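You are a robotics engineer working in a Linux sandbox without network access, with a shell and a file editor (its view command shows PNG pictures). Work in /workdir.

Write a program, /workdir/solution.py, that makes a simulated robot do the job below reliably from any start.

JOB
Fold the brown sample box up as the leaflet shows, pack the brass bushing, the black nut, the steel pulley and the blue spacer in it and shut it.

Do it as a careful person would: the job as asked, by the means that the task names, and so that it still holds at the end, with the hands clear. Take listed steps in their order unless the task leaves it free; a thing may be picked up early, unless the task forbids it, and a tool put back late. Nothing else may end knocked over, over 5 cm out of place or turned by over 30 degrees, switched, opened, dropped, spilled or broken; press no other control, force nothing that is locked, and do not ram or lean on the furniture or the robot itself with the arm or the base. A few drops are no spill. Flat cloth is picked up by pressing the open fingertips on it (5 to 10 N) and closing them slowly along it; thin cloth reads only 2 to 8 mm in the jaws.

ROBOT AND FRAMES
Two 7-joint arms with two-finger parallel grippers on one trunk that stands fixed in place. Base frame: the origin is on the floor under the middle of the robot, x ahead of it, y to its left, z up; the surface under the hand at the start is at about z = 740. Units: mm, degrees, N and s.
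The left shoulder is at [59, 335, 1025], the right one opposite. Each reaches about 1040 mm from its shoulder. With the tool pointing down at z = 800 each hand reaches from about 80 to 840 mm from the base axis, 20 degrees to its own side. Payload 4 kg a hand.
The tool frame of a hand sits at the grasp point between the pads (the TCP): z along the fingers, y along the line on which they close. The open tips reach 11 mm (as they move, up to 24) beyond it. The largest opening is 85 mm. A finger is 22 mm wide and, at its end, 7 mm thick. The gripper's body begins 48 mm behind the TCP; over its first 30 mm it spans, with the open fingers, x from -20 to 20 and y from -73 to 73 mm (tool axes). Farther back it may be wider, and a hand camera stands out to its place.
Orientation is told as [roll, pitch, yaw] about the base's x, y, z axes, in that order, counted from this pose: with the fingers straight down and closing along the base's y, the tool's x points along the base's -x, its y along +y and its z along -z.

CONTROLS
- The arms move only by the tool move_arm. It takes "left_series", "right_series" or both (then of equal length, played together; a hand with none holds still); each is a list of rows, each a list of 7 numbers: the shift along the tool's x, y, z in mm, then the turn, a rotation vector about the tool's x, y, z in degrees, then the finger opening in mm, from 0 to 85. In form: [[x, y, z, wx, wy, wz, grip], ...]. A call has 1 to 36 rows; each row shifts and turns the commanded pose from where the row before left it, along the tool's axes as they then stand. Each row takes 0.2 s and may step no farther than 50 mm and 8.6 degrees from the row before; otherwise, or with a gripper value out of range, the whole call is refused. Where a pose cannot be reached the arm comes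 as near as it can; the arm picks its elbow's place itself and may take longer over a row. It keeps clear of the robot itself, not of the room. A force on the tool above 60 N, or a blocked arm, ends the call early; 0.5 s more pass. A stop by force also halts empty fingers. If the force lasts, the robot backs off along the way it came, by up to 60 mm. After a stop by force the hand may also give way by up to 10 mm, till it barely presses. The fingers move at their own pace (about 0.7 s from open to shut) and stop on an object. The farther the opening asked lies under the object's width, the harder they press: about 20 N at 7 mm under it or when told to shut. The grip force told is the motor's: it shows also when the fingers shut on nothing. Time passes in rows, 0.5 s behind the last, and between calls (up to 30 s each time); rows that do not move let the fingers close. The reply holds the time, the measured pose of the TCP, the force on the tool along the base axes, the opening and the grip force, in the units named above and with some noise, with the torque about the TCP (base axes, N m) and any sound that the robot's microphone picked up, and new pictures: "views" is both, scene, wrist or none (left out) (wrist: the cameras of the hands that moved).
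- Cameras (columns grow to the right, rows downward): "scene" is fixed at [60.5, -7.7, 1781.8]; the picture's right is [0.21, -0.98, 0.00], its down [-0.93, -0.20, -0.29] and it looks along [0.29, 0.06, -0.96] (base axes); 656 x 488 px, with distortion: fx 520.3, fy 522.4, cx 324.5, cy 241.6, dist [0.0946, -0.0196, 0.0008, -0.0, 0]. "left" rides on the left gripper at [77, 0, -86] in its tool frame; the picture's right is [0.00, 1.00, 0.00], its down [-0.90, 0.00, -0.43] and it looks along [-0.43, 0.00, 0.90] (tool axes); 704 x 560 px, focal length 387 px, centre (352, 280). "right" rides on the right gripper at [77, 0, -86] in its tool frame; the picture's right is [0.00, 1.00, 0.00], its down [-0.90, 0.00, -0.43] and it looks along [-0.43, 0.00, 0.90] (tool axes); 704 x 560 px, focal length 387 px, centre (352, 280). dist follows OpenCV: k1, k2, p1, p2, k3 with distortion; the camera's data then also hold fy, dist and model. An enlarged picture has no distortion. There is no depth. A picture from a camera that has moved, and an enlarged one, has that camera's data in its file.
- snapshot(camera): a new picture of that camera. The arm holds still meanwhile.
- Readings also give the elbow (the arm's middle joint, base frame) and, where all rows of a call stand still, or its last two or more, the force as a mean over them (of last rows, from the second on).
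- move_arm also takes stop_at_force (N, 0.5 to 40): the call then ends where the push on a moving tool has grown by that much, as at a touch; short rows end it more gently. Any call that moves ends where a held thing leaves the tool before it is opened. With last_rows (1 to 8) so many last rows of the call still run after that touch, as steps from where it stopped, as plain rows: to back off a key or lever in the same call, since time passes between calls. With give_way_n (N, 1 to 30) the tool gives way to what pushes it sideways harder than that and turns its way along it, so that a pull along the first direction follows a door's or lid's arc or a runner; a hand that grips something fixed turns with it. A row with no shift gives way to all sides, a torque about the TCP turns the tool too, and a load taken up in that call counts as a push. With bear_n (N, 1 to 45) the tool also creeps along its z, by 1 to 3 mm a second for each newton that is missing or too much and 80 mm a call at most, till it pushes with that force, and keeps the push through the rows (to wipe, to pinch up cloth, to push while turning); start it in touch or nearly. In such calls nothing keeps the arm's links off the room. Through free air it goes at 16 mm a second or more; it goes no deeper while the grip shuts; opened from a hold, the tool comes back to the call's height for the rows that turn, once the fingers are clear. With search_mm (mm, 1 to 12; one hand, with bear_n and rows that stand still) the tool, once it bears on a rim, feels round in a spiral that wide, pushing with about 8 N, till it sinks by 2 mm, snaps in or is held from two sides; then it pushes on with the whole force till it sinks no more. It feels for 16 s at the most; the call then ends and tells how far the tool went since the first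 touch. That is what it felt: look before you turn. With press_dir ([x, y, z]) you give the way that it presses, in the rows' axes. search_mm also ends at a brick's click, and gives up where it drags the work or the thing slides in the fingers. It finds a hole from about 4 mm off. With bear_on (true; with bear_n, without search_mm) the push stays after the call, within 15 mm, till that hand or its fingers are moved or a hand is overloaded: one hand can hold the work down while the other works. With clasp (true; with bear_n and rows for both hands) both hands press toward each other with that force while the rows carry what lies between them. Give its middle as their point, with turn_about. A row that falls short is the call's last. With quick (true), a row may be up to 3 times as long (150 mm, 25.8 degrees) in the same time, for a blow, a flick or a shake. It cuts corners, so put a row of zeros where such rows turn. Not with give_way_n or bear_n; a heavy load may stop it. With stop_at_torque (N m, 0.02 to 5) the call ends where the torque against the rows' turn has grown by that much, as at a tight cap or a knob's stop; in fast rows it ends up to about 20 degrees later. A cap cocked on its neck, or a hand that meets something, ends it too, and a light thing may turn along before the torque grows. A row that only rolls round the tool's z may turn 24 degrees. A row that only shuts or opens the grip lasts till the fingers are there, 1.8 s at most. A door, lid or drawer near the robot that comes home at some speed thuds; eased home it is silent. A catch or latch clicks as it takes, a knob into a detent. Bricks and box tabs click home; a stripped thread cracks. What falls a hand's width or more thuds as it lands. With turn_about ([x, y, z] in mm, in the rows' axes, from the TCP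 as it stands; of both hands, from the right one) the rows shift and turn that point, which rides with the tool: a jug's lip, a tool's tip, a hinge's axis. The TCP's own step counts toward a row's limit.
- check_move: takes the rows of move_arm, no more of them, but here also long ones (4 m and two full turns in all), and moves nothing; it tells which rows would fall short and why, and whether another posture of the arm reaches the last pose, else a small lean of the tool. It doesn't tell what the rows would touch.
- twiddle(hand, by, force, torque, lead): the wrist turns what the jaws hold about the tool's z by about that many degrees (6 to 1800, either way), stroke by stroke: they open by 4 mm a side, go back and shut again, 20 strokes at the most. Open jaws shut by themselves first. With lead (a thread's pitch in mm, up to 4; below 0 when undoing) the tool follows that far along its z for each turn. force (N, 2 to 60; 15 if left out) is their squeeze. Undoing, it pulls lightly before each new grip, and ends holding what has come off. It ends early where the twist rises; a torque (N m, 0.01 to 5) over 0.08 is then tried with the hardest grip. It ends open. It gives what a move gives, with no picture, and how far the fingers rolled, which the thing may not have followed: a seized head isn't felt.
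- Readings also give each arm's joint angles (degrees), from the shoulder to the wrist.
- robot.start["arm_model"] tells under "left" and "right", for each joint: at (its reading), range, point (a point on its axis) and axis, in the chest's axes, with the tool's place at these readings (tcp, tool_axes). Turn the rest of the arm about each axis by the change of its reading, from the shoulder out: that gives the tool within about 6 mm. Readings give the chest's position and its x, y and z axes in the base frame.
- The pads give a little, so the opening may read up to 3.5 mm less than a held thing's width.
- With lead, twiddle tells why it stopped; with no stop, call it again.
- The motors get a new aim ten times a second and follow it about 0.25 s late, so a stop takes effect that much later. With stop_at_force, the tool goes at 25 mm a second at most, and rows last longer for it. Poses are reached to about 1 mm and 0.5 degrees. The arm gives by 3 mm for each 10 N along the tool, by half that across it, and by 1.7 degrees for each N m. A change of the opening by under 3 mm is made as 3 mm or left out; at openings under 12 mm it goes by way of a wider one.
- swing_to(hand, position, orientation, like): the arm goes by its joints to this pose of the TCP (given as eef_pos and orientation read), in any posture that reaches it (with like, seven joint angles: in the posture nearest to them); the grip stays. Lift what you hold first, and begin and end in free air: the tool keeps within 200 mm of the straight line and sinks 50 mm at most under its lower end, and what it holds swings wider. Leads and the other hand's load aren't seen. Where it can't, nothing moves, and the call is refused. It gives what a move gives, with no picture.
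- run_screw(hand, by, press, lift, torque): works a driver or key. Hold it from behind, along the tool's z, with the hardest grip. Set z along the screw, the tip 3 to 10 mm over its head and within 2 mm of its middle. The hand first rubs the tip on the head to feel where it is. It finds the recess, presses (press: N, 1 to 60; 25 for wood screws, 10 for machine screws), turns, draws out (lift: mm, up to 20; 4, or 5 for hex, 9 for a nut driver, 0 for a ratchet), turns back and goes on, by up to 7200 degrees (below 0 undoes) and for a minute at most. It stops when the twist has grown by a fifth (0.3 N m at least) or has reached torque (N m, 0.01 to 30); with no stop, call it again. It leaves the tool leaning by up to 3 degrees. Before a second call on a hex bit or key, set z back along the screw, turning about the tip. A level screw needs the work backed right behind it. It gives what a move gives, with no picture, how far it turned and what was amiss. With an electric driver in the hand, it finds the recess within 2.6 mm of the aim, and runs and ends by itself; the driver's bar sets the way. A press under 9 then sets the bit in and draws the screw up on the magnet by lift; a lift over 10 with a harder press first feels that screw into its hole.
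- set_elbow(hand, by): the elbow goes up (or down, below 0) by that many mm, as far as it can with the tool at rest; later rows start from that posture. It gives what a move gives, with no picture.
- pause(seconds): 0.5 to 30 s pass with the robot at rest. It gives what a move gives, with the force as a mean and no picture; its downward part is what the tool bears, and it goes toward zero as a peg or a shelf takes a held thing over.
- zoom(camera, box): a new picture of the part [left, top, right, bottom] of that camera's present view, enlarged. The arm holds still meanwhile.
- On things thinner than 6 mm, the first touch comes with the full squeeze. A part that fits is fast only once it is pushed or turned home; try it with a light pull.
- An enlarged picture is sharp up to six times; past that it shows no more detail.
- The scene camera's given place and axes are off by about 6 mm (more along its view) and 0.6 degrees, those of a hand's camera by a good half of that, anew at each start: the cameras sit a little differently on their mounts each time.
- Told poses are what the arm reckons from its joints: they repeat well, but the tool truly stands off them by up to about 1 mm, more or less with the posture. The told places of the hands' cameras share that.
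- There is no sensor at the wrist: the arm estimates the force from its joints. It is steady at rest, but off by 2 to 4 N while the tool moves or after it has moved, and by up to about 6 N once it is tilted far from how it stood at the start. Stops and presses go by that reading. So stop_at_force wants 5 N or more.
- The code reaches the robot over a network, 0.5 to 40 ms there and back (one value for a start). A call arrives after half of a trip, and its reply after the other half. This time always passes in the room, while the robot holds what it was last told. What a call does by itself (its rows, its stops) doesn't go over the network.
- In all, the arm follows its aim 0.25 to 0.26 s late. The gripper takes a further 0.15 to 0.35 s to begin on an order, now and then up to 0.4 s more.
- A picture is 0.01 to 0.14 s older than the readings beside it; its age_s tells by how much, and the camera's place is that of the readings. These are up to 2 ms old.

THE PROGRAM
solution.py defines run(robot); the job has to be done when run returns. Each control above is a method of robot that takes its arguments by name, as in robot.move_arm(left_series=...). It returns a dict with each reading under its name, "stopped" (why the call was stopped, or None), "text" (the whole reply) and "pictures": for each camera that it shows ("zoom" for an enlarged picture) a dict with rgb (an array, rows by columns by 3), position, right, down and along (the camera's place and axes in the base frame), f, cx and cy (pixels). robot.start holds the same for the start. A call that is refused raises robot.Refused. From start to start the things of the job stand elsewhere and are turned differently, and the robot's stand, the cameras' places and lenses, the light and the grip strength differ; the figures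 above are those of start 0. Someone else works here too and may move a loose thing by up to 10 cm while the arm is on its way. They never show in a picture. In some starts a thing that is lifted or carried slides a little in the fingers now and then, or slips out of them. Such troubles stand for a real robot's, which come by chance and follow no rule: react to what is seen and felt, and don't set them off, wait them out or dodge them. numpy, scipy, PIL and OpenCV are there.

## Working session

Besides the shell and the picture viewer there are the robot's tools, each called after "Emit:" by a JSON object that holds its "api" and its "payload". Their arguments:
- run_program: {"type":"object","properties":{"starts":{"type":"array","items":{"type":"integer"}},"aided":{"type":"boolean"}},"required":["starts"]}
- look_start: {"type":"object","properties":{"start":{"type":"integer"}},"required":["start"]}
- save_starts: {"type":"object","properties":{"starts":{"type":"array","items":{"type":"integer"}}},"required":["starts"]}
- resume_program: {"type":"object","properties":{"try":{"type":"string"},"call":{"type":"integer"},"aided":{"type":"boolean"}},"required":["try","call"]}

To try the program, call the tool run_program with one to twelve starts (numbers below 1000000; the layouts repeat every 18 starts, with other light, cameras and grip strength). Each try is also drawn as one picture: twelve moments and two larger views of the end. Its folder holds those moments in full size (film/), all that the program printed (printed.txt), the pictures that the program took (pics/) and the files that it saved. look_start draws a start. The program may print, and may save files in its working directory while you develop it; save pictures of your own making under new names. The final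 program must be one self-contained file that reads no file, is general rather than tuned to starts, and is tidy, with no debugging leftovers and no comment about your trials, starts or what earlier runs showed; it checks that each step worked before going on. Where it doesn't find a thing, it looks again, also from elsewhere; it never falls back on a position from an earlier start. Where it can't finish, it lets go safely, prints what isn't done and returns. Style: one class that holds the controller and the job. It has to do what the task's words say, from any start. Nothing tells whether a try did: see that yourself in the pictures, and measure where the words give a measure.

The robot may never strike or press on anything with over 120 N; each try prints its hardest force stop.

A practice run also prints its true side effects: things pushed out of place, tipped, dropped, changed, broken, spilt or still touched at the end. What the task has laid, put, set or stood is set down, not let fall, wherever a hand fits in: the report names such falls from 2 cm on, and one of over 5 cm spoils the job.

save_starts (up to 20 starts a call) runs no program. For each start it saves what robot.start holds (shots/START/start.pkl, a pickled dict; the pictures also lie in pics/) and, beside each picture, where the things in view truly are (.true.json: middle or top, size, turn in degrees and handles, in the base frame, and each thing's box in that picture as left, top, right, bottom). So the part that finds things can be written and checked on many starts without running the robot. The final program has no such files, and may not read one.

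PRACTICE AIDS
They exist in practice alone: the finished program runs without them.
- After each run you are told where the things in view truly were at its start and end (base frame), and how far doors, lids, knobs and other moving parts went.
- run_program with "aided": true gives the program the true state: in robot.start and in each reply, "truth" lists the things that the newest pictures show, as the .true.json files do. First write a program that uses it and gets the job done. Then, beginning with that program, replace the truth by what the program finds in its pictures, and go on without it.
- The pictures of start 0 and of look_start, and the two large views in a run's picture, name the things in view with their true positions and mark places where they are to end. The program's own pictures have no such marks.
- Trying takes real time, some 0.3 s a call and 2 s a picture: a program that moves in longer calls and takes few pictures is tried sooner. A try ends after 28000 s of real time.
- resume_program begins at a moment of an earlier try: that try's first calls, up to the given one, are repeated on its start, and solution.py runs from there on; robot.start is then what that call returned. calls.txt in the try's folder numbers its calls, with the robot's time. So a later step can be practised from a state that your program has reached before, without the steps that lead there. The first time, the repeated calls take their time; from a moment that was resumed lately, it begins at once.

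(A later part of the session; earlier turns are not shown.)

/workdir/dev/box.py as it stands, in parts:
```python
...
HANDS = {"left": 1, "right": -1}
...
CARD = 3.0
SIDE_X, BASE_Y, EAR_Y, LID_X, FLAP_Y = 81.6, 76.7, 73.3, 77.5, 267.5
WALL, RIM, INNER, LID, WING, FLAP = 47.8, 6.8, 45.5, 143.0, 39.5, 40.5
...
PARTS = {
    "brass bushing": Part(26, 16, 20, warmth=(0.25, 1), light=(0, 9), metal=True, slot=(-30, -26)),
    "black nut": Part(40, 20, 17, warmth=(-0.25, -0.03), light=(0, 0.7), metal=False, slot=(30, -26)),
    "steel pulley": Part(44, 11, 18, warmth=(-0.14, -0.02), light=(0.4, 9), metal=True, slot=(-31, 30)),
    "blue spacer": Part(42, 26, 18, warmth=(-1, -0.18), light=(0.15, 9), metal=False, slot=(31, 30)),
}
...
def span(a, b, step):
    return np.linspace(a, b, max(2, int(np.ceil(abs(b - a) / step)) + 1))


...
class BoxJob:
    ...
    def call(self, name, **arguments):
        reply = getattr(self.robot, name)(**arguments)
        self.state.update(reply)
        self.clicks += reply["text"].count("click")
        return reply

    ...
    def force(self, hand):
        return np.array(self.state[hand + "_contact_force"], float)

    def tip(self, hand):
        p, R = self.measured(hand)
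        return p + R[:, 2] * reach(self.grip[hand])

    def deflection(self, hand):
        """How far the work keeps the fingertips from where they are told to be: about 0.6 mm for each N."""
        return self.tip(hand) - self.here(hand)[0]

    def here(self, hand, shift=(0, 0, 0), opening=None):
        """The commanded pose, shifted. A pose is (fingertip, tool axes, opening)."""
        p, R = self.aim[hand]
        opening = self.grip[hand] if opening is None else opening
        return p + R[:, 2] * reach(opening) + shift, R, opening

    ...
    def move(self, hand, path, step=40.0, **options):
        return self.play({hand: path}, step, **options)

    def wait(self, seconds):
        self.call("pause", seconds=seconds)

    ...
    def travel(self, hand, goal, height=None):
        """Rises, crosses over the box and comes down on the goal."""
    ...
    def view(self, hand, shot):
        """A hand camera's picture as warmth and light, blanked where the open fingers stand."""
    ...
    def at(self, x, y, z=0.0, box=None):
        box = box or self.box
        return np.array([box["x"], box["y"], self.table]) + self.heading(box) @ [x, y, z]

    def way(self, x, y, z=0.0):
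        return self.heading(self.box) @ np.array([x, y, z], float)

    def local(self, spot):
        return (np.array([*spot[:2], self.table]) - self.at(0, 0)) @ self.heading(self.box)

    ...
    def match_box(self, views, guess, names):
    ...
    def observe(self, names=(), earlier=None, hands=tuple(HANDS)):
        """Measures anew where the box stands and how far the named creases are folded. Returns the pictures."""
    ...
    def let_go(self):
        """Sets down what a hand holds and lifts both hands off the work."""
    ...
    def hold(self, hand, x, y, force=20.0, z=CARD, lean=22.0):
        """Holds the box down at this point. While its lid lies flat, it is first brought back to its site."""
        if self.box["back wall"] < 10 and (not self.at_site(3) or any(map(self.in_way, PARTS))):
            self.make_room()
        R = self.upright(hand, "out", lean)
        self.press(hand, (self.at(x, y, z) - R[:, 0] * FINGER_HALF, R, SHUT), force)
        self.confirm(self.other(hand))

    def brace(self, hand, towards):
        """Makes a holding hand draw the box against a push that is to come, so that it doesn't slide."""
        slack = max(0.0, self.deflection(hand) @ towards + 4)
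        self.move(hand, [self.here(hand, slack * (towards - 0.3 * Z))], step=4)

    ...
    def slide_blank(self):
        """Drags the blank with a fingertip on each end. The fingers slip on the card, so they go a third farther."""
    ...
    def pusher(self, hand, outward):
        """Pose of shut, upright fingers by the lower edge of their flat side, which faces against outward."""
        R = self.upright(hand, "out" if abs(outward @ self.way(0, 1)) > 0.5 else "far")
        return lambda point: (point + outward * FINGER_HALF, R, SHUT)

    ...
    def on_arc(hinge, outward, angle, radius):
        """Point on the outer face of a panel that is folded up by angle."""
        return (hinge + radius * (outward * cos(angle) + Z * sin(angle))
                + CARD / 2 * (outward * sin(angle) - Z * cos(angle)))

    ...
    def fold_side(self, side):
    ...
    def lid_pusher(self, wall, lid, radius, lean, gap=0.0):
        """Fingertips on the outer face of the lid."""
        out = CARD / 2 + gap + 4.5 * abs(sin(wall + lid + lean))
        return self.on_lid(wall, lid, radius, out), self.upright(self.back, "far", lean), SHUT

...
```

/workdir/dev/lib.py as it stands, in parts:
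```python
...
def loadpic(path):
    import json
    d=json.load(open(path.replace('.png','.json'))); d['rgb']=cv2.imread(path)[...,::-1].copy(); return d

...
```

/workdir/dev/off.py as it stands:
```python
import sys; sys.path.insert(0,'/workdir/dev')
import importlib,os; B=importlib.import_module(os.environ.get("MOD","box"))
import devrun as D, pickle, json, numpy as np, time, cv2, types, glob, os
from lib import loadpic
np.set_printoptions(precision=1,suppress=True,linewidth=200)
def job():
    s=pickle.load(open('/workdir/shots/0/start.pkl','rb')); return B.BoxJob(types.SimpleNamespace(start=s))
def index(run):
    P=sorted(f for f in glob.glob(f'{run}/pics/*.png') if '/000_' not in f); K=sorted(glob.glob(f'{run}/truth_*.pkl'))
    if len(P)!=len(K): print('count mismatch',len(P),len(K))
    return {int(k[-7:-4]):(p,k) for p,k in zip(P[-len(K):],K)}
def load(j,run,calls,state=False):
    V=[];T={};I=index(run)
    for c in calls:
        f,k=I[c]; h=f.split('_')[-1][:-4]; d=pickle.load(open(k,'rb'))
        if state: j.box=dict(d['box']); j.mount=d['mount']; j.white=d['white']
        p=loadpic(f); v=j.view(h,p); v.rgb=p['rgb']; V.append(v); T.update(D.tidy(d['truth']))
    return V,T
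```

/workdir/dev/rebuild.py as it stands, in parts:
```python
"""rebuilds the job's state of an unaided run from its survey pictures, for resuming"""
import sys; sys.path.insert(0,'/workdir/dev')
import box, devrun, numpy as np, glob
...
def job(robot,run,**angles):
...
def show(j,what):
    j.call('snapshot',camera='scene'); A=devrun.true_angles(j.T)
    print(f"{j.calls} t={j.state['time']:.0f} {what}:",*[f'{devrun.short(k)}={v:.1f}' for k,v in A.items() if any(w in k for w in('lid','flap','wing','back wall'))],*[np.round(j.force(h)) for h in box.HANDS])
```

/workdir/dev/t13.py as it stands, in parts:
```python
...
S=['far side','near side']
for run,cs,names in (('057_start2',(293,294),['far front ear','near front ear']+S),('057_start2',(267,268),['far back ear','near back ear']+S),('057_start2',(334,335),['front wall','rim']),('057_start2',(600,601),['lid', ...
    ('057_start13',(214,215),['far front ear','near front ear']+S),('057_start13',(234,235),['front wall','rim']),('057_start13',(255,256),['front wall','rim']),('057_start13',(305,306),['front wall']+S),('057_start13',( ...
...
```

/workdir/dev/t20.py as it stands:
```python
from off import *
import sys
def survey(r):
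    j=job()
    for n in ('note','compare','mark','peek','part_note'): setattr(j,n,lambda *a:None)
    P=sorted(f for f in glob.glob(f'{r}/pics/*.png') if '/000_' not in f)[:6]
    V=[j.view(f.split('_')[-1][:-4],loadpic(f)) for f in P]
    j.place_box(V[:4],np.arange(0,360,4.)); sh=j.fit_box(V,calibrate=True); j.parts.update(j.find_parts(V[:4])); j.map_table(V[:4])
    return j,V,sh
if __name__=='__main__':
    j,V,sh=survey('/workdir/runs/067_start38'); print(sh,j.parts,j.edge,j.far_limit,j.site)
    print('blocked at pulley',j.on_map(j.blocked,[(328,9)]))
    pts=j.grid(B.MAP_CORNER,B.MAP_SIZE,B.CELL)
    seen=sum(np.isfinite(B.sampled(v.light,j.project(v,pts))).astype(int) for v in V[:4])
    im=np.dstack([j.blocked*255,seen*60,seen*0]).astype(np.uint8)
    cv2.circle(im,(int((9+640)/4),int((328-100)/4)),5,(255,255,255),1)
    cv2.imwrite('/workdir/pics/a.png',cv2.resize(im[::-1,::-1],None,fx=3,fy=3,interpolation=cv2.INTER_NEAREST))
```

Emit:
{"api": "resume_program", "payload": {"try": "068_start50", "call": 561, "aided": true}}

```text
start 50: the program ran to its end; ended at 1288 s after 1 calls; force stops 0; side effects: sample box lid is still touched; picture: runs/070_start50/film.png
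truly, at the start (base frame, mm): brown sample box middle [499.0, -65.0, 741.0], turned 17.0 degrees; brass bushing middle [579.0, 277.0, 750.0], turned -112.0 degrees; brown sample box inside top [498.0, -63.0, 743.0], turned 17.0 degrees; black nut middle [429.0, 333.0, 748.0], turned -174.0 degrees; steel pulley middle [613.0, -265.0, 749.0], turned -92.0 degrees; blue spacer middle [750.0, -359.0, 749.0], turned 153.0 degrees; brown sample box wall top middle [537.0, -187.0, 741.0], turned to -0.0 degrees (shut 90.0, open 0.0); brown sample box inner wall middle [545.0, -213.0, 741.0], turned to 0.0 degrees (shut 90.0, open 0.0); brown sample box front wall middle [529.0, -161.0, 741.0], turned to -0.0 degrees (shut 90.0, open 0.0); brown sample box left front ear middle [429.0, -194.0, 741.0], turned to -0.0 degrees (shut 90.0, open 0.0); brown sample box right front ear middle [630.0, -131.0, 741.0], turned to -0.0 degrees (shut 90.0, open 0.0); brown sample box left side middle [398.0, -96.0, 741.0], turned to -0.0 degrees (shut 90.0, open 0.0); brown sample box right side middle [599.0, -33.0, 741.0], turned to -0.0 degrees (shut 90.0, open 0.0); brown sample box lid flap middle [412.0, 209.0, 741.0], turned to 0.0 degrees (shut 90.0, open 0.0); brown sample box right lid wing middle [530.0, 154.0, 741.0], turned to 0.0 degrees (shut 90.0, open 0.0); brown sample box lid middle [440.0, 122.0, 741.0], turned to 0.0 degrees (shut 90.0, open 0.0)
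truly, at the end (base frame, mm): brown sample box middle [494.0, -34.0, 741.0], turned 2.0 degrees; brass bushing middle [465.0, -61.0, 753.0], turned -105.0 degrees; brown sample box inside top [494.0, -32.0, 743.0], turned 2.0 degrees; black nut middle [525.0, -58.0, 751.0], turned -173.0 degrees; steel pulley middle [462.0, -5.0, 752.0], turned -92.0 degrees; blue spacer middle [524.0, -1.0, 752.0], turned 164.0 degrees; brown sample box lid middle [494.0, -29.0, 787.0], turned to 91.5 degrees (shut 90.0, open 0.0); brown sample box wall top middle [497.0, -107.0, 790.0], turned to 88.4 degrees (shut 90.0, open 0.0); brown sample box front wall middle [497.0, -110.0, 766.0], turned to 89.4 degrees (shut 90.0, open 0.0); brown sample box inner wall middle [497.0, -103.0, 766.0], turned to 90.8 degrees (shut 90.0, open 0.0); brown sample box lid flap middle [497.0, -100.0, 765.0], turned to 88.9 degrees (shut 90.0, open 0.0); brown sample box right front ear middle [549.0, -105.0, 765.0], turned to 89.6 degrees (shut 90.0, open 0.0); brown sample box left front ear middle [445.0, -109.0, 765.0], turned to 89.6 degrees (shut 90.0, open 0.0); brown sample box right lid wing middle [569.0, -28.0, 769.0], turned to 95.1 degrees (shut 90.0, open 0.0); brown sample box left lid wing middle [418.0, -35.0, 769.0], turned to 92.6 degrees (shut 90.0, open 0.0); brown sample box back wall middle [491.0, 43.0, 766.0], turned to 90.5 degrees (shut 90.0, open 0.0)
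truly, parts that move: brown sample box wall top turns from 90 (shut) to 0 (open) degrees: -0 at the start, -0 to 88.4 on the way, 88.4 at the end; brown sample box inner wall turns from 90 (shut) to 0 (open) degrees: 0 at the start, 0 to 90.8 on the way, 90.8 at the end; brown sample box front wall turns from 90 (shut) to 0 (open) degrees: -0 at the start, -0 to 89.4 on the way, 89.4 at the end; brown sample box left front ear turns from 90 (shut) to 0 (open) degrees: -0 at the start, -0 to 89.6 on the way, 89.6 at the end; brown sample box right front ear turns from 90 (shut) to 0 (open) degrees: -0 at the start, -0 to 89.6 on the way, 89.6 at the end; brown sample box left side turns from 90 (shut) to 0 (open) degrees: -0 at the start, -0 to 90.2 on the way, 90.2 at the end; brown sample box right side turns from 90 (shut) to 0 (open) degrees: -0 at the start, -0 to 90.1 on the way, 90.1 at the end; brown sample box lid flap turns from 90 (shut) to 0 (open) degrees: 0 at the start, 0 to 101 on the way, 88.9 at the end
0 edge 292.0 far 710.0 site 462.0 [1.29, 1.12, 0.98, 0.93]:  
1 t=1280 at last push: lid=91.5 flap=88.9 rw=95.1 lw=92.6 bw=90.5 [ 0. -2.  2.] [0. 0. 2.]
left [  0.2 -16.5] 49.01083127328923 [ 0.  -0.5 -0.9]
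right [   0.9 -110.3] 52.79656403487138 [-0.   0.1 -1. ]
meant [  0.  -16.6] 48.36513320013546
```

```bash
cd /workdir; grep -h "seen" runs/066_start*/log.txt | grep "lid:" | grep "fs:" | cut -c1-110; cat > solution.py <<'E'
import sys; sys.path.insert(0,'/workdir/dev')
import rebuild as RB, box, numpy as np
from box import *
def run(robot):
    j=RB.job(robot,'068_start50',**RB.READY); j.box.update(x=493.6,y=-33.6,yaw=2.3)
    closing=lambda a: j.lid_pusher(90,a,70+a/4,np.interp(a,[8,50],[55,30]))
    h=j.back
    def again(step,hold=2):
        j.move(h,[closing(a) for a in span(75,93,1.5)],step=12); j.wait(hold); RB.show(j,'pressed')
        j.move(h,[closing(a) for a in span(93-step,75,step)],step=50); RB.show(j,f'released {step}')
    j.move(h,[closing(a) for a in span(90,60,3)],step=12); RB.show(j,'released as before')
    j.wait(5); RB.show(j,'waited')
    for s in (3,6,9,1,0.5,3): again(s)
    j.move(h,[closing(a) for a in span(75,93,1.5)],step=12)
    for a in (92,91,90,89,88,87,86,85): j.move(h,[closing(a)]); RB.show(j,f'at {a}')
E
```

```text
463 seen 0.99 lid:89/92 bw:87/nan fs:91/nan ns:90/90: err[0.5 0.4 0.2] 
523 seen 0.97 lid:89/92 bw:86/nan fs:90/nan ns:92/90: err[1.1 1.3 0. ] r[-1  3  3]
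500 seen 1.00 lid:89/91 bw:87/nan fs:91/nan ns:91/90: err[ 0.9  0.3 -0. ] 
543 seen 0.98 lid:89/91 bw:87/nan fs:90/nan ns:92/90: err[ 0.  -0.1  0.3] 
591 seen 1.00 lid:88/92 bw:88/nan fs:90/nan ns:92/90: err[ 1.1  0.5 -0.2] 
507 seen 0.99 lid:89/91 bw:87/nan fs:90/90 ns:92/90: err[-0.1  2.1 -0.2] 
542 seen 1.00 lid:89/91 bw:87/nan fs:90/nan ns:91/90: err[-0.4  2.3  0.2] 
555 seen 0.99 lid:89/91 bw:87/nan fs:92/nan ns:89/90: err[0.6 1.4 0. ] 
```

Emit:
{"api": "resume_program", "payload": {"try": "068_start50", "call": 561, "aided": true}}

```text
start 50: the program ran to its end; ended at 1357 s after 51 calls; force stops 0; side effects: none; picture: runs/071_start50/film.png
truly, at the start (base frame, mm): brown sample box middle [499.0, -65.0, 741.0], turned 17.0 degrees; brass bushing middle [579.0, 277.0, 750.0], turned -112.0 degrees; brown sample box inside top [498.0, -63.0, 743.0], turned 17.0 degrees; black nut middle [429.0, 333.0, 748.0], turned -174.0 degrees; steel pulley middle [613.0, -265.0, 749.0], turned -92.0 degrees; blue spacer middle [750.0, -359.0, 749.0], turned 153.0 degrees; brown sample box wall top middle [537.0, -187.0, 741.0], turned to -0.0 degrees (shut 90.0, open 0.0); brown sample box inner wall middle [545.0, -213.0, 741.0], turned to 0.0 degrees (shut 90.0, open 0.0); brown sample box front wall middle [529.0, -161.0, 741.0], turned to -0.0 degrees (shut 90.0, open 0.0); brown sample box left front ear middle [429.0, -194.0, 741.0], turned to -0.0 degrees (shut 90.0, open 0.0); brown sample box right front ear middle [630.0, -131.0, 741.0], turned to -0.0 degrees (shut 90.0, open 0.0); brown sample box left side middle [398.0, -96.0, 741.0], turned to -0.0 degrees (shut 90.0, open 0.0); brown sample box right side middle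 [599.0, -33.0, 741.0], turned to -0.0 degrees (shut 90.0, open 0.0); brown sample box lid flap middle [412.0, 209.0, 741.0], turned to 0.0 degrees (shut 90.0, open 0.0); brown sample box right lid wing middle [530.0, 154.0, 741.0], turned to 0.0 degrees (shut 90.0, open 0.0); brown sample box lid middle [440.0, 122.0, 741.0], turned to 0.0 degrees (shut 90.0, open 0.0)
truly, at the end (base frame, mm): brown sample box middle [494.0, -34.0, 741.0], turned 2.0 degrees; brown sample box lid middle [494.0, -27.0, 786.0], turned to 95.0 degrees (shut 90.0, open 0.0); brown sample box wall top middle [497.0, -107.0, 790.0], turned to 88.4 degrees (shut 90.0, open 0.0); brown sample box front wall middle [497.0, -110.0, 766.0], turned to 89.4 degrees (shut 90.0, open 0.0); brown sample box inner wall middle [497.0, -103.0, 766.0], turned to 90.8 degrees (shut 90.0, open 0.0); brown sample box lid flap middle [497.0, -99.0, 763.0], turned to 84.7 degrees (shut 90.0, open 0.0); brown sample box right front ear middle [549.0, -105.0, 765.0], turned to 89.6 degrees (shut 90.0, open 0.0); brown sample box right lid wing middle [569.0, -26.0, 768.0], turned to 95.0 degrees (shut 90.0, open 0.0); brown sample box left lid wing middle [418.0, -32.0, 768.0], turned to 92.5 degrees (shut 90.0, open 0.0); brown sample box back wall middle [491.0, 44.0, 766.0], turned to 87.6 degrees (shut 90.0, open 0.0); brown sample box right side middle [575.0, -30.0, 766.0], turned to 90.1 degrees (shut 90.0, open 0.0); brown sample box left side middle [413.0, -37.0, 766.0], turned to 90.2 degrees (shut 90.0, open 0.0); leaflet middle [855.0, -43.0, 873.0], turned -91.0 degrees
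truly, parts that move: brown sample box wall top turns from 90 (shut) to 0 (open) degrees: -0 at the start, -0 to 88.4 on the way, 88.4 at the end; brown sample box inner wall turns from 90 (shut) to 0 (open) degrees: 0 at the start, 0 to 90.8 on the way, 90.8 at the end; brown sample box front wall turns from 90 (shut) to 0 (open) degrees: -0 at the start, -0 to 89.4 on the way, 89.4 at the end; brown sample box left front ear turns from 90 (shut) to 0 (open) degrees: -0 at the start, -0 to -0 on the way, -0 at the end; brown sample box right front ear turns from 90 (shut) to 0 (open) degrees: -0 at the start, -0 to 89.6 on the way, 89.6 at the end; brown sample box left side turns from 90 (shut) to 0 (open) degrees: -0 at the start, -0 to 90.2 on the way, 90.2 at the end; brown sample box right side turns from 90 (shut) to 0 (open) degrees: -0 at the start, -0 to 90.1 on the way, 90.1 at the end; brown sample box lid flap turns from 90 (shut) to 0 (open) degrees: 0 at the start, 0 to 88.9 on the way, 84.7 at the end
0 edge 292.0 far 710.0 site 462.0 [1.29, 1.12, 0.98, 0.93]:  
2 t=1290 released as before: lid=90.3 flap=88.9 bw=87.3 rw=95.1 lw=92.6 [-1. -1.  1.] [0. 0. 2.]
4 t=1296 waited: lid=90.3 flap=88.9 bw=87.3 rw=95.1 lw=92.6 [-0. -1.  1.] [0. 0. 2.]
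7 t=1302 pressed: lid=94.1 flap=85.8 rw=95.1 lw=92.6 bw=88.5 [-0.  0.  2.] [0. 0. 2.]
9 t=1304 released 3: lid=93.9 flap=85.8 rw=95.1 lw=92.6 bw=87.5 [-3. -2.  1.] [0. 0. 2.]
12 t=1309 pressed: lid=95.0 flap=84.7 rw=95.1 lw=92.6 bw=87.6 [-1. -1.  2.] [0. 0. 2.]
14 t=1310 released 6: lid=95.0 flap=84.7 bw=87.6 rw=95.1 lw=92.6 [-1. -3.  1.] [0. 0. 2.]
17 t=1316 pressed: lid=95.0 flap=84.7 rw=95.1 lw=92.6 bw=87.6 [-1. -1.  3.] [0. 0. 2.]
19 t=1317 released 9: lid=95.0 flap=84.7 rw=95.1 bw=87.6 lw=92.6 [-1. -1. -1.] [0. 0. 2.]
22 t=1323 pressed: lid=95.0 flap=84.7 rw=95.1 lw=92.6 bw=87.6 [-2. -2.  2.] [0. 0. 2.]
24 t=1327 released 1: lid=95.0 flap=84.7 rw=95.1 bw=87.6 lw=92.6 [-2. -2.  1.] [0. 0. 2.]
27 t=1332 pressed: lid=95.0 flap=84.7 rw=95.0 lw=92.5 bw=87.6 [-1. -1.  4.] [0. 0. 2.]
29 t=1340 released 0.5: lid=95.0 flap=84.6 rw=95.0 bw=87.6 lw=92.5 [-0. -2.  0.] [0. 0. 2.]
32 t=1346 pressed: lid=95.0 flap=84.6 rw=95.0 lw=92.5 bw=87.6 [-1. -1.  3.] [0. 0. 2.]
34 t=1348 released 3: lid=95.0 flap=84.6 rw=95.0 bw=87.6 lw=92.5 [-2. -1.  0.] [0. 0. 2.]
37 t=1351 at 92: lid=95.0 flap=84.7 rw=95.0 lw=92.5 bw=87.6 [-1. -1.  1.] [0. 0. 2.]
39 t=1352 at 91: lid=95.0 flap=84.7 rw=95.0 lw=92.5 bw=87.6 [-0. -1.  2.] [0. 0. 2.]
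41 t=1353 at 90: lid=95.0 flap=84.7 rw=95.0 lw=92.5 bw=87.6 [-2. -2.  0.] [0. 0. 2.]
43 t=1354 at 89: lid=95.0 flap=84.7 rw=95.0 lw=92.5 bw=87.6 [-2. -1.  1.] [0. 0. 2.]
45 t=1354 at 88: lid=95.0 flap=84.7 rw=95.0 lw=92.5 bw=87.6 [-2. -1. -0.] [ 0. -0.  2.]
47 t=1355 at 87: lid=95.0 flap=84.7 rw=95.0 lw=92.5 bw=87.6 [-1. -0.  0.] [ 0. -0.  2.]
49 t=1356 at 86: lid=95.0 flap=84.7 rw=95.0 lw=92.5 bw=87.6 [-2. -1.  1.] [0. 0. 2.]
51 t=1357 at 85: lid=95.0 flap=84.7 rw=95.0 lw=92.5 bw=87.6 [-2. -1.  1.] [ 0. -0.  2.]
```

```bash
cd /workdir; ls runs/068_start58/pics | grep png | head -30 | tr '\n' ' '; echo; awk '{printf "%s %s %s;", $1,$2,substr($4,1,4)}' runs/068_start58/calls.txt | cut -c1-3600 | tail -c 2300; echo; grep -h -B6 -A3 "passed its limit" runs/06[1-6]*/log.txt | cut -c1-170 | head -60
```

```text
000_left.png 000_right.png 000_scene.png 007_left.png 008_right.png 014_left.png 015_right.png 022_left.png 023_right.png 027_right.png 029_right.png 042_right.png 046_left.png 047_right.png 054_right.png 070_left.png 071_right.png 079_right.png 103_left.png 104_right.png 113_right.png 129_left.png 130_right.png 138_right.png 159_left.png 160_right.png 168_right.png 188_left.png 189_right.png 196_left.png 
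211.4 move;99 217.6 swin;100 219.2 move;101 225.6 swin;102 225.6 snap;103 225.6 snap;104 228.3 move;105 234.6 swin;106 236.1 move;107 238.6 move;108 239.9 move;109 240.6 move;110 240.6 snap;111 241.5 move;112 242.9 move;113 249.3 swin;114 251.1 move;115 253.6 move;116 254.5 move;117 257.6 move;118 260.1 move;119 261.6 move;120 269.3 move;121 271.8 move;122 278.3 paus;123 281.4 move;124 283.0 move;125 289.1 swin;126 291.1 move;127 297.3 swin;128 297.4 snap;129 297.4 snap;130 299.6 move;131 305.9 swin;132 307.4 move;133 309.9 move;134 311.0 move;135 311.7 move;136 311.7 snap;137 313.3 move;138 317.5 swin;139 319.2 move;140 324.2 move;141 330.7 paus;142 333.0 move;143 334.3 move;144 336.1 swin;145 337.9 move;146 342.9 move;147 349.4 paus;148 351.7 move;149 353.5 move;150 358.5 swin;151 360.4 move;152 366.6 swin;153 366.6 snap;154 366.6 snap;155 368.9 move;156 376.4 swin;157 378.0 move;158 380.7 move;159 381.8 move;160 382.5 move;161 382.5 snap;162 384.1 move;163 387.4 swin;164 389.1 move;165 394.0 move;166 400.5 paus;167 402.8 move;168 404.2 move;169 406.1 swin;170 407.8 move;171 412.7 move;172 419.2 paus;173 421.5 move;174 423.3 move;175 427.6 swin;176 429.4 move;177 436.9 swin;178 436.9 snap;179 436.9 snap;180 439.0 move;181 446.4 swin;182 447.9 move;183 450.5 move;184 451.6 move;185 452.3 move;186 452.3 snap;187 453.9 move;188 461.0 swin;189 462.9 move;190 465.0 move;191 465.7 move;192 469.0 move;193 474.5 paus;194 477.8 move;195 479.4 move;196 486.5 swin;197 488.4 move;198 495.7 swin;199 495.7 snap;200 495.8 snap;201 498.0 move;202 505.6 swin;203 507.2 move;204 509.7 move;205 511.0 move;206 511.7 move;207 511.7 snap;208 513.4 move;209 516.0 swin;210 517.7 move;211 523.6 move;212 531.3 move;213 537.9 move;214 539.0 move;215 541.7 move;216 550.0 move;217 551.1 move;218 552.2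 move;219 556.1 move;220 557.2 move;221 559.0 move;222 561.1 move;223 562.9 move;224 569.2 swin;225 570.7 move;226 571.6 move;227 572.7 move;228 573.4 move;229 575.0 move;230 583.5 swin;231 585.3 move;232 592.7 swin;233 592.7 snap;234 592.7 snap;235 595.1 move;236 599.1 swin;237 600.6 move;238 603.4 move;239 604.2 move;240 604.3 snap;241 605.9 move;242 608.0 swin;243 609.6 move;244 612.3 move;245 613.2 move;246 614.7 move;247 616.2 move;248 618.0 move;249 621.5 swin;250 623.3 move;251 625.4

128 lifted 4.3: ls=48  l[-6  4 38] r[8 0 6]
133 folded: ls=160 lbe=-75 lfe=-75  l[-4  3 38] r[-3 -3 14]
140 seen 0.99 fs:93/94 ffe:-41/-41 fbe:-41/nan: lfe=-41 ls=94 err[-0.1  0.6 -0. ] 
== folding the near side @140 t=262
146 press 20.2 tip -1.5: lbe=-41  l[-9  6 36]
151 given 3.5:  l[-4  4 35] r[-16  -2  10]
  !153 stopped in row 5 (left hand): the force on the tool passed its limit at 60 N (the readings
Interrupted while folding the near side: stopped in row 5 (left hand): the force on the tool passed its limit at 60 N (the readings are from after the stop); the commande
161 seen 0.99 ns:2/1 nfe:-0/0 nbe:-0/nan: err[0.1 0.6 0.1] 
== folding the near side @161 t=313
167 press 20.7 tip -1.5:  l[-10   7  37]
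--
108 lifted 6.6: ls=51  l[-7  4 41] r[12  0  4]
113 folded: ls=159 lbe=-73 lfe=-73  l[-6  4 41] r[ 3 -2 13]
120 seen 1.00 fs:94/93 ffe:-40/-40 fbe:-40/nan: lfe=-40 ls=93 err[-0.5  0.4 -0.1] 
== folding the near side @120 t=224
126 press 19.9 tip -1.3: lbe=-40  l[-9  4 38]
131 given 4.5:  l[-2  2 34] r[-15  -1   6]
  !132 stopped in row 3 (left hand): the force on the tool passed its limit at 60 N (the readings
Interrupted while folding the near side: stopped in row 3 (left hand): the force on the tool passed its limit at 60 N (the readings are from after the stop); the commande
140 seen 1.00 ns:0/0 nfe:0/0 nbe:0/nan: err[-0.4  0.3 -0.1] 
== folding the near side @140 t=273
146 press 20.1 tip -1.4:  l[-10   6  38]
--
86 given 0.1: rs=3  l[18 -4 -1] r[-9 -5 38]
88 lifted 4.8: rs=49  l[10  0  4] r[-9 -5 38]
93 folded: rs=160 rbe=-74 rfe=-74  l[ 3  3 14] r[-8 -4 37]
100 seen 0.99 fs:93/94 ffe:-41/-41 fbe:-41/nan: rfe=-41 rs=94 err[-0.1  1.8  0.3] 
== folding the near side @100 t=202
106 press 20.7 tip -1.4: rbe=-41  r[-8 -5 37]
  !112 stopped in row 10 (right hand): the force on the tool passed its limit at 60 N (the readin
Interrupted while folding the near side: stopped in row 10 (right hand): the force on the tool passed its limit at 60 N (the readings are from after the stop); the comman
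120 seen 0.99 ns:0/0 nfe:-1/0 nbe:1/nan: err[0.1 1.7 0.1] 
== folding the near side @120 t=251
126 press 19.9 tip -1.6:  r[-8 -4 36]
```

```bash
cd /workdir/dev; cat > t23.py <<'E'
from t20 import *
for r in sorted(glob.glob('/workdir/runs/06[78]_start*')):
    j,V,sh=survey(r)
    P=sorted(glob.glob(f'{r}/pics/*.png'))[-2:]
    V=[j.view(f.split('_')[-1][:-4],loadpic(f)) for f in P]
    j.box.update(j.site); j.box.update({k:90. for k in B.PANELS if k!='floor' and 'tab' not in k}); j.box.update({"back wall": 89, "lid": 91, "flap": 88, "far wing": 91, "near wing": 91})
    names=['lid','back wall','far side','near side']
    sh,b=j.match_box(V,dict(j.box),names)
    sh,b=j.match_box(V,{**b,"back wall": 89, "lid": 91},names)
    print(r[-7:],round(sh,2),np.array([b[n] for n in names]),round(b['lid']+b['back wall'],1))
E
python t23.py
```

```text
start38 0.21 [108.   -6.1  67.4  91. ] 101.9
start39 0.86 [85.8 87.7 91.1 90.9] 173.5
start40 0.96 [88.9 86.7 92.6 88.7] 175.6
start41 1.0 [88.9 86.2 90.4 90.5] 175.1
start42 1.0 [89.1 86.4 91.4 90.1] 175.5
start43 0.96 [89.2 86.3 92.3 88.8] 175.6
start44 0.99 [89.  86.6 91.4 90.6] 175.5
start45 0.99 [88.2 87.5 89.5 91.7] 175.7
start46 0.98 [88.2 87.9 92.2 89.8] 176.0
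start47 0.97 [88.8 86.2 91.7 90.1] 175.0
start48 0.97 [89.2 86.2 92.2 89.4] 175.4
start49 0.99 [88.  88.  91.5 90.2] 176.1
start50 0.99 [85.7 87.4 90.9 90.2] 173.1
start51 0.99 [88.8 86.7 91.5 89.9] 175.5
start52 1.0 [88.6 87.4 91.5 90.6] 176.0
start53 1.0 [88.  87.6 90.3 91.4] 175.7
start54 0.99 [89.3 86.1 89.8 91.6] 175.4
start55 0.89 [ 89.1  86.3 101.1  88.6] 175.4
start56 0.98 [89.2 86.2 89.6 91.7] 175.3
start57 0.99 [88.1 88.1 92.4 89.6] 176.2
start58 0.99 [88.3 87.1 90.4 91.3] 175.5
start59 1.0 [88.7 86.8 91.7 90.1] 175.5
```

```bash
cd /workdir; awk '$1>=66 && $1<=100 {printf "%s %s %s;", $1,$2,substr($4,1,4)}' runs/068_start58/calls.txt; echo; ls runs/068_start58/pics | grep png | sed -n 12,22p | tr '\n' ' '; grep -l "passed its limit" runs/0*/log.txt; ls dev/state | wc -l
```

```text
66 129.0 swin;67 130.7 move;68 133.2 move;69 133.9 move;70 137.0 move;71 139.3 move;72 140.8 move;73 148.5 move;74 151.0 move;75 157.5 paus;76 160.6 move;77 162.9 move;78 168.9 swin;79 170.8 move;80 176.9 swin;81 176.9 snap;82 176.9 snap;83 179.1 move;84 185.4 swin;85 186.9 move;86 189.4 move;87 190.7 move;88 191.4 move;89 191.4 snap;90 192.4 move;91 193.8 move;92 200.3 swin;93 202.0 move;94 204.5 move;95 205.5 move;96 207.6 move;97 209.8 move;98 211.4 move;99 217.6 swin;100 219.2 move;
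042_right.png 046_left.png 047_right.png 054_right.png 070_left.png 071_right.png 079_right.png 103_left.png 104_right.png 113_right.png 129_left.png runs/064_start10/log.txt
runs/064_start19/log.txt
runs/066_start3/log.txt
537
```

```bash
cd /workdir; cat > solution.py <<'E'
import sys; sys.path.insert(0,'/workdir/dev')
import rebuild as RB, box, numpy as np
from box import *
def run(robot):
    j=RB.job(robot,'068_start58',far_side=93,far_front_ear=-40,far_back_ear=-40)
    j.parts={k:np.array([500.,600.]) for k in PARTS}
    j.observe(['far side','far front ear','far back ear'])
    mv=j.move
    def rep(w): print(j.calls,w,*[f"{h[0]} F{np.round(j.force(h))} T{np.round(j.state[h+'_ft_torque'],1)} tip{np.round([*j.local(j.tip(h))[:2],j.tip(h)[2]-j.table],1)}" for h in HANDS])
    def move(h,p,*a,**k):
        if h==j.back and len(p)>10:
            for q in p[:9]: mv(h,[q],*a,**k); rep('row')
            j.call('snapshot',camera='right'); j.call('snapshot',camera='left'); j.call('snapshot',camera='scene')
            raise SystemError
        r=mv(h,p,*a,**k); rep(h); return r
    j.move=move
    try: j.fold_side('near')
    except SystemError: pass
E
```

```text
(no output)
```

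Emit:
{"api": "resume_program", "payload": {"try": "068_start58", "call": 82, "aided": true}}

```text
start 58: the program ran to its end; ended at 219 s after 27 calls; force stops 0; side effects: sample box is still touched; sample box right side is still touched; picture: runs/072_start58/film.png
truly, at the start (base frame, mm): brown sample box middle [392.0, 86.0, 741.0], turned -158.0 degrees; brass bushing middle [513.0, 325.0, 750.0], turned -24.0 degrees; brown sample box inside top [392.0, 85.0, 743.0], turned -158.0 degrees; black nut middle [653.0, 337.0, 748.0], turned -118.0 degrees; steel pulley middle [331.0, -243.0, 749.0], turned 119.0 degrees; blue spacer middle [578.0, -343.0, 749.0], turned -118.0 degrees; brown sample box lid flap middle [500.0, -180.0, 741.0], turned to 0.0 degrees (shut 90.0, open 0.0); brown sample box lid middle [466.0, -96.0, 741.0], turned to 0.0 degrees (shut 90.0, open 0.0); brown sample box left lid wing middle [555.0, -63.0, 741.0], turned to 0.0 degrees (shut 90.0, open 0.0); brown sample box right lid wing middle [378.0, -134.0, 741.0], turned to 0.0 degrees (shut 90.0, open 0.0); leaflet middle [710.0, 13.0, 873.0], turned -94.0 degrees; brown sample box back wall middle [430.0, -7.0, 741.0], turned to -0.0 degrees (shut 90.0, open 0.0); brown sample box left back ear middle [527.0, 33.0, 741.0], turned to 0.0 degrees (shut 90.0, open 0.0); brown sample box left front ear middle [451.0, 221.0, 741.0], turned to -0.0 degrees (shut 90.0, open 0.0); brown sample box left side middle [490.0, 126.0, 741.0], turned to -0.0 degrees (shut 90.0, open 0.0); brown sample box right back ear middle [332.0, -46.0, 741.0], turned to 0.0 degrees (shut 90.0, open 0.0)
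truly, at the end (base frame, mm): brown sample box middle [411.0, 32.0, 741.0], turned -177.0 degrees; brown sample box inside top [411.0, 31.0, 743.0], turned -177.0 degrees; black nut middle [653.0, 337.0, 748.0], turned -118.0 degrees; steel pulley middle [333.0, -344.0, 749.0], turned 119.0 degrees; blue spacer middle [578.0, -343.0, 749.0], turned -118.0 degrees; brown sample box right side middle [308.0, 27.0, 751.0], turned to 23.1 degrees (shut 90.0, open 0.0); brown sample box left side middle [491.0, 37.0, 766.0], turned to 93.4 degrees (shut 90.0, open 0.0); brown sample box front wall middle [406.0, 133.0, 742.0], turned to 0.1 degrees (shut 90.0, open 0.0); brown sample box left front ear middle [505.0, 133.0, 767.0], turned to -40.4 degrees (shut 90.0, open 0.0); brown sample box right front ear middle [302.0, 129.0, 751.0], turned to 0.1 degrees (shut 90.0, open 0.0); brown sample box wall top middle [404.0, 160.0, 742.0], turned to 1.1 degrees (shut 90.0, open 0.0); brown sample box right back ear middle [313.0, -73.0, 751.0], turned to 0.1 degrees (shut 90.0, open 0.0); brown sample box back wall middle [417.0, -68.0, 741.0], turned to 0.1 degrees (shut 90.0, open 0.0); brown sample box left back ear middle [514.0, -56.0, 766.0], turned to -40.4 degrees (shut 90.0, open 0.0); brown sample box inner wall middle [403.0, 187.0, 742.0], turned to -0.0 degrees (shut 90.0, open 0.0); brown sample box right lid wing middle [327.0, -172.0, 742.0], turned to 0.1 degrees (shut 90.0, open 0.0)
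truly, parts that move: brown sample box lid flap turns from 90 (shut) to 0 (open) degrees: 0 at the start, 0 to 0.1 on the way, 0.1 at the end; brown sample box lid turns from 90 (shut) to 0 (open) degrees: 0 at the start, 0 to 0.1 on the way, -0 at the end; brown sample box left lid wing turns from 90 (shut) to 0 (open) degrees: 0 at the start, 0 to 0.2 on the way, 0.2 at the end; brown sample box right lid wing turns from 90 (shut) to 0 (open) degrees: 0 at the start, 0 to 0.1 on the way, 0.1 at the end; brown sample box back wall turns from 90 (shut) to 0 (open) degrees: -0 at the start, -0.1 to 0.2 on the way, 0.1 at the end; brown sample box left back ear turns from 90 (shut) to 0 (open) degrees: 0 at the start, -74 to 0 on the way, -40.4 at the end; brown sample box left front ear turns from 90 (shut) to 0 (open) degrees: -0 at the start, -74 to 0.2 on the way, -40.4 at the end; brown sample box left side turns from 90 (shut) to 0 (open) degrees: -0 at the start, -0 to 159.4 on the way, 93.4 at the end
=-40 ls=93 err[-0.7  0.3 -0. ] 
3 left l F[-0. -0.  0.] T[0.1 0.  0. ] tip[ -41.3 -129.9  263.2] r F[ 0. -2. -1.] T[0.2 0.1 0.2] tip[-62.1 263.  262.9]
5 left l F[-1. -0. -1.] T[ 0.2 -0.2  0. ] tip[ 34.5 -14.5  61.8] r F[ 1. -2. -1.] T[0.2 0.2 0.2] tip[-62.  263.  262.9]
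6 left l F[-4.  0.  2.] T[ 0.2 -0.5  0.1] tip[ 35.1 -15.4  11.9] r F[ 1. -2. -0.] T[0.2 0.2 0.2] tip[-62.  263.  262.9]
7 left l F[-6.  4. 31.] T[ 0.2  0.3 -0.1] tip[ 35.2 -15.2   5.8] r F[ 1. -2. -1.] T[0.2 0.2 0.2] tip[-62.6 262.8 263.1]
8 left l F[-7.  5. 35.] T[ 0.2  0.3 -0.1] tip[ 35.2 -15.2   5.8] r F[ 1. -2. -0.] T[0.2 0.2 0.2] tip[-62.6 262.8 263.2]
8 press 17.0 tip -1.3: lbe=-40  l[-7  5 35]
10 left l F[-3.  4. 36.] T[ 0.4  0.2 -0.2] tip[ 35.2 -15.2   5.8] r F[ 1. -2. -0.] T[0.2 0.2 0.2] tip[-62.6 262.8 263.1]
11 right l F[-3.  4. 37.] T[ 0.4  0.2 -0.1] tip[ 35.3 -15.2   5.8] r F[-0.  0. -1.] T[-0.1  0.1  0. ] tip[-62.5 263.7 263.7]
13 right l F[-3.  4. 36.] T[ 0.4  0.2 -0.1] tip[ 35.4 -15.    5.8] r F[ 1. -2.  1.] T[0.3 0.1 0.1] tip[-145.4  -11.4    7.3]
14 right l F[-3.  4. 35.] T[ 0.3 -0.1  0. ] tip[ 36.6 -14.5   5.8] r F[-17.  -3.   9.] T[0.1 0.4 0.1] tip[-137.8  -12.5   -0.5]
14 given 2.6:  l[-3  4 35] r[-17  -3   9]
15 right l F[ 2.  3. 32.] T[ 0.2 -0.2 -0. ] tip[ 39.7 -14.1   5.7] r F[-21.  -4.  11.] T[0.  0.4 0. ] tip[-135.   -12.5   -0.7]
16 row l F[ 2.  3. 32.] T[ 0.2 -0.3 -0. ] tip[ 39.8 -14.1   5.7] r F[-20.  -4.  10.] T[0.  0.4 0. ] tip[-135.   -12.5   -0.7]
17 row l F[ 3.  2. 30.] T[ 0.1 -0.2  0. ] tip[ 40.4 -14.    5.9] r F[-18.  -2.   4.] T[0.  0.5 0. ] tip[-134.2  -12.1   -0.4]
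18 row l F[ 4.  3. 30.] T[ 0.  -0.3  0.1] tip[ 41.6 -13.9   5.7] r F[-17.  -2.   1.] T[-0.   0.6  0. ] tip[-133.2  -11.6    0.5]
19 row l F[ 4.  3. 30.] T[ 0.1 -0.3  0.1] tip[ 41.7 -13.9   5.7] r F[-16.  -3.   0.] T[ 0.1  0.6 -0. ] tip[-133.   -11.6    3.4]
20 row l F[ 4.  3. 30.] T[ 0.1 -0.3  0. ] tip[ 41.7 -13.9   5.7] r F[-16.  -3.   1.] T[ 0.2  0.5 -0. ] tip[-132.4  -11.4    6.3]
21 row l F[ 4.  3. 30.] T[ 0.1 -0.3  0. ] tip[ 41.8 -13.9   5.7] r F[-16.  -3.   0.] T[ 0.2  0.5 -0.1] tip[-132.1  -11.6    9. ]
22 row l F[ 4.  2. 30.] T[ 0.1 -0.3  0. ] tip[ 41.9 -13.9   5.7] r F[-16.  -3.   0.] T[ 0.2  0.6 -0.1] tip[-131.3  -11.3   11.9]
23 row l F[ 4.  3. 30.] T[ 0.1 -0.3  0. ] tip[ 42.  -13.9   5.7] r F[-17.  -3.   1.] T[ 0.2  0.4 -0.1] tip[-130.1  -11.4   15.3]
24 row l F[ 4.  3. 30.] T[ 0.1 -0.3  0. ] tip[ 42.  -13.9   5.7] r F[-19.  -4.   2.] T[ 0.2  0.4 -0.1] tip[-129.2  -11.3   17.8]
```

```bash
cd /workdir; cat > solution.py <<'E'
import sys; sys.path.insert(0,'/workdir/dev')
import rebuild as RB, box, numpy as np
from box import *
def run(robot):
    j=RB.job(robot,'068_start58',far_side=93,far_front_ear=-40,far_back_ear=-40)
    j.parts={k:np.array([500.,600.]) for k in PARTS}
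    j.note=lambda w:None
    j.observe(['far side','far front ear','far back ear'])
    rng=np.random.default_rng(0)
    for k in range(20):
        j.site.update(x=j.box['x'],y=j.box['y'],yaw=j.box['yaw']); j.bounds=(0,900)
        out=j.way(-1,0); F=lambda h: np.round(j.force(h)).astype(int); s=''
        try:
            j.hold(j.front,35+rng.uniform(-1,1),-25+rng.uniform(-1,1),34); s+=f'held{F(j.front)}'
            if k%2==0: j.brace(j.front,out)
            else:
                slack=np.clip(6+j.force(j.front)@out,0,14)
                j.move(j.front,[j.here(j.front,slack*(out-0.3*Z))],step=4)
            s+=f' braced{F(j.front)}'; t0=j.tip(j.front)
            hand,hinge,length,squeeze=j.back,j.at(-SIDE_X,-12,CARD/2),WALL,13.
            pose=j.pusher(hand,out)
            arc=lambda angle,inward: pose(j.on_arc(hinge,out,angle,length)-out*inward-Z*2.5)
            given=lambda: squeeze-j.deflection(hand)@out
            j.travel(hand,pose(j.on_arc(hinge,out,0,length+5)+Z*8))
            j.move(hand,[arc(0,-5),arc(0,squeeze)],step=3); g=given(); s+=f' given {g:.1f}'
            squeeze+=2*np.clip(g,0,5); j.move(hand,[arc(0,squeeze)],step=3); s+=f' push{F(hand)}'
            j.move(hand,[arc(a,squeeze) for a in (0,3.5,7,10.5,14,17.5)],step=6)
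            s+=f' hold{F(j.front)} push{F(hand)} slid {(j.tip(j.front)-t0)[0]:.1f}'
            j.move(hand,[arc(a,squeeze) for a in (14,10,6,2,0)]+[arc(0,-10)],step=6)
        except InterruptedError as e: s+=' STOP '+str(e)[:36]; j.let_go()
        j.observe(['near side']); print(k%2,s,round(j.box['near side']),round(j.box['x']))
        if j.box['x']>425:
            j.site.update(x=385,y=40,yaw=180); j.slide_blank(); j.observe()
E
```

```text
(no output)
```

Emit:
{"api": "resume_program", "payload": {"try": "068_start58", "call": 82}}

```text
start 58: the program ran to its end; ended at 1165 s after 424 calls; force stops 3, the hardest at 60 N; side effects: none; picture: runs/073_start58/film.png
truly, at the start (base frame, mm): brown sample box middle [392.0, 86.0, 741.0], turned -158.0 degrees; brass bushing middle [513.0, 325.0, 750.0], turned -24.0 degrees; brown sample box inside top [392.0, 85.0, 743.0], turned -158.0 degrees; black nut middle [653.0, 337.0, 748.0], turned -118.0 degrees; steel pulley middle [331.0, -243.0, 749.0], turned 119.0 degrees; blue spacer middle [578.0, -343.0, 749.0], turned -118.0 degrees; brown sample box lid flap middle [500.0, -180.0, 741.0], turned to 0.0 degrees (shut 90.0, open 0.0); brown sample box lid middle [466.0, -96.0, 741.0], turned to 0.0 degrees (shut 90.0, open 0.0); brown sample box left lid wing middle [555.0, -63.0, 741.0], turned to 0.0 degrees (shut 90.0, open 0.0); brown sample box right lid wing middle [378.0, -134.0, 741.0], turned to 0.0 degrees (shut 90.0, open 0.0); leaflet middle [710.0, 13.0, 873.0], turned -94.0 degrees; brown sample box back wall middle [430.0, -7.0, 741.0], turned to -0.0 degrees (shut 90.0, open 0.0); brown sample box left back ear middle [527.0, 33.0, 741.0], turned to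 0.0 degrees (shut 90.0, open 0.0); brown sample box left front ear middle [451.0, 221.0, 741.0], turned to -0.0 degrees (shut 90.0, open 0.0); brown sample box left side middle [490.0, 126.0, 741.0], turned to -0.0 degrees (shut 90.0, open 0.0); brown sample box right back ear middle [332.0, -46.0, 741.0], turned to 0.0 degrees (shut 90.0, open 0.0)
truly, at the end (base frame, mm): brown sample box middle [406.0, 22.0, 741.0], turned -167.0 degrees; brass bushing middle [513.0, 325.0, 750.0], turned -24.0 degrees; brown sample box inside top [406.0, 21.0, 743.0], turned -167.0 degrees; black nut middle [653.0, 337.0, 748.0], turned -118.0 degrees; steel pulley middle [333.0, -344.0, 749.0], turned 119.0 degrees; blue spacer middle [578.0, -343.0, 749.0], turned -118.0 degrees; brown sample box left front ear middle [482.0, 138.0, 766.0], turned to -39.9 degrees (shut 90.0, open 0.0); brown sample box inner wall middle [372.0, 174.0, 742.0], turned to -0.0 degrees (shut 90.0, open 0.0); brown sample box wall top middle [378.0, 147.0, 742.0], turned to 0.5 degrees (shut 90.0, open 0.0); brown sample box front wall middle [384.0, 121.0, 742.0], turned to 0.0 degrees (shut 90.0, open 0.0); brown sample box right lid wing middle [357.0, -193.0, 742.0], turned to 0.1 degrees (shut 90.0, open 0.0); brown sample box lid flap middle [469.0, -258.0, 742.0], turned to 0.1 degrees (shut 90.0, open 0.0); brown sample box lid middle [449.0, -169.0, 742.0], turned to -0.1 degrees (shut 90.0, open 0.0); brown sample box right front ear middle [281.0, 99.0, 742.0], turned to 0.0 degrees (shut 90.0, open 0.0); brown sample box left side middle [485.0, 40.0, 766.0], turned to 92.3 degrees (shut 90.0, open 0.0); brown sample box right back ear middle [325.0, -99.0, 742.0], turned to 0.2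 degrees (shut 90.0, open 0.0)
truly, parts that move: brown sample box lid flap turns from 90 (shut) to 0 (open) degrees: 0 at the start, 0 to 0.1 on the way, 0.1 at the end; brown sample box lid turns from 90 (shut) to 0 (open) degrees: 0 at the start, -0.2 to 0 on the way, -0.1 at the end; brown sample box left lid wing turns from 90 (shut) to 0 (open) degrees: 0 at the start, 0 to 0.2 on the way, 0.2 at the end; brown sample box right lid wing turns from 90 (shut) to 0 (open) degrees: 0 at the start, 0 to 0.1 on the way, 0.1 at the end; brown sample box back wall turns from 90 (shut) to 0 (open) degrees: -0 at the start, -0 to 0.1 on the way, 0.1 at the end; brown sample box left back ear turns from 90 (shut) to 0 (open) degrees: 0 at the start, -40.5 to 0 on the way, -40 at the end; brown sample box left front ear turns from 90 (shut) to 0 (open) degrees: -0 at the start, -40.4 to -0 on the way, -39.9 at the end; brown sample box left side turns from 90 (shut) to 0 (open) degrees: -0 at the start, -0 to 93.4 on the way, 92.3 at the end
  
0 held[-8  5 38] braced[-3  4 38] given 2.4 push[-19  -3   8] hold[ 4  2 34] push[-16  -3  -2] slid 6.4 0 407
1 held[-9  4 36] braced[ 8  1 38] given 0.3 push[-21  -2  10] hold[ 8  1 38] push[-20  -1  -1] slid -0.3 0 401
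0 held[-8  4 35] braced[-4  5 35] given 1.4 push[-20  -4  11] hold[ 2  3 32] push[-16  -1   0] slid 4.1 0 402
1 held[-8  4 35] braced[ 7  4 39] given 0.5 push[-21  -2   9] hold[ 8  4 38] push[-20  -2  -1] slid -0.1 0 398
  !100 stopped in row 4 (left hand): the force on the tool passed its limit at 60 N (the readings
0 held[-7  7 35] braced[-4  7 36] given 2.6 push[-21  -4   8] STOP stopped in row 4 (left hand): the fo 1 407
1 held[-7  5 32] braced[ 7  4 33] given 0.3 push[-20  -3   8] hold[ 8  2 32] push[-19  -2  -1] slid 0.4 1 403
  !142 stopped in row 4 (left hand): the force on the tool passed its limit at 60 N (the readings
0 held[-8  5 34] braced[-3  4 35] given 1.1 push[-20  -4   9] STOP stopped in row 4 (left hand): the fo 1 410
1 held[-9  4 34] braced[ 6  5 36] given 0.4 push[-21  -2  11] hold[ 8  4 35] push[-20   0  -1] slid -0.2 1 404
0 held[-8  5 34] braced[-4  5 36] given 1.4 push[-21  -2   9] hold[ 3  3 32] push[-15  -3   0] slid 4.8 1 408
1 held[-8  5 35] braced[ 5  4 38] given 0.4 push[-21  -3  10] hold[ 6  3 36] push[-20  -4  -1] slid 0.2 1 403
0 held[-7  5 34] braced[-3  5 34] given 1.8 push[-21  -4  11] hold[ 2  3 30] push[-17  -3   0] slid 5.3 1 407
1 held[-8  6 35] braced[ 6  6 39] given 0.1 push[-21  -5  10] hold[ 7  6 38] push[-19  -3   0] slid 0.2 0 404
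0 held[-6  6 35] braced[-4  6 36] given 1.8 push[-21  -4  10] hold[ 3  4 32] push[-14  -3  -1] slid 5.4 0 409
1 held[-8  6 35] braced[ 5  6 37] given 0.5 push[-20  -3  11] hold[ 6  5 36] push[-20  -2   0] slid 0.3 0 404
0 held[-7  5 36] braced[-2  5 37] given 1.1 push[-19  -4  10] hold[ 1  5 34] push[-14  -3  -2] slid 4.1 0 407
1 held[-7  4 35] braced[ 4  5 37] given 0.4 push[-22  -4   9] hold[ 6  4 36] push[-18  -4  -2] slid 0.9 0 403
  !353 stopped in row 4 (left hand): the force on the tool passed its limit at 60 N (the readings
0 held[-8  6 36] braced[-4  5 36] given 1.9 push[-21  -6  12] STOP stopped in row 4 (left hand): the fo 1 411
1 held[-7  7 35] braced[ 4  9 40] given 0.7 push[-22  -5  11] hold[ 5  8 39] push[-18  -4  -1] slid 0.8 1 408
0 held[-6  5 36] braced[-3  5 37] given 1.2 push[-20  -4  12] hold[ 1  5 34] push[-15  -3  -2] slid 4.5 1 411
1 held[-8  6 36] braced[ 4  8 39] given 0.2 push[-23  -5  11] hold[ 6  6 38] push[-18  -4   0] slid 0.6 1 406
```

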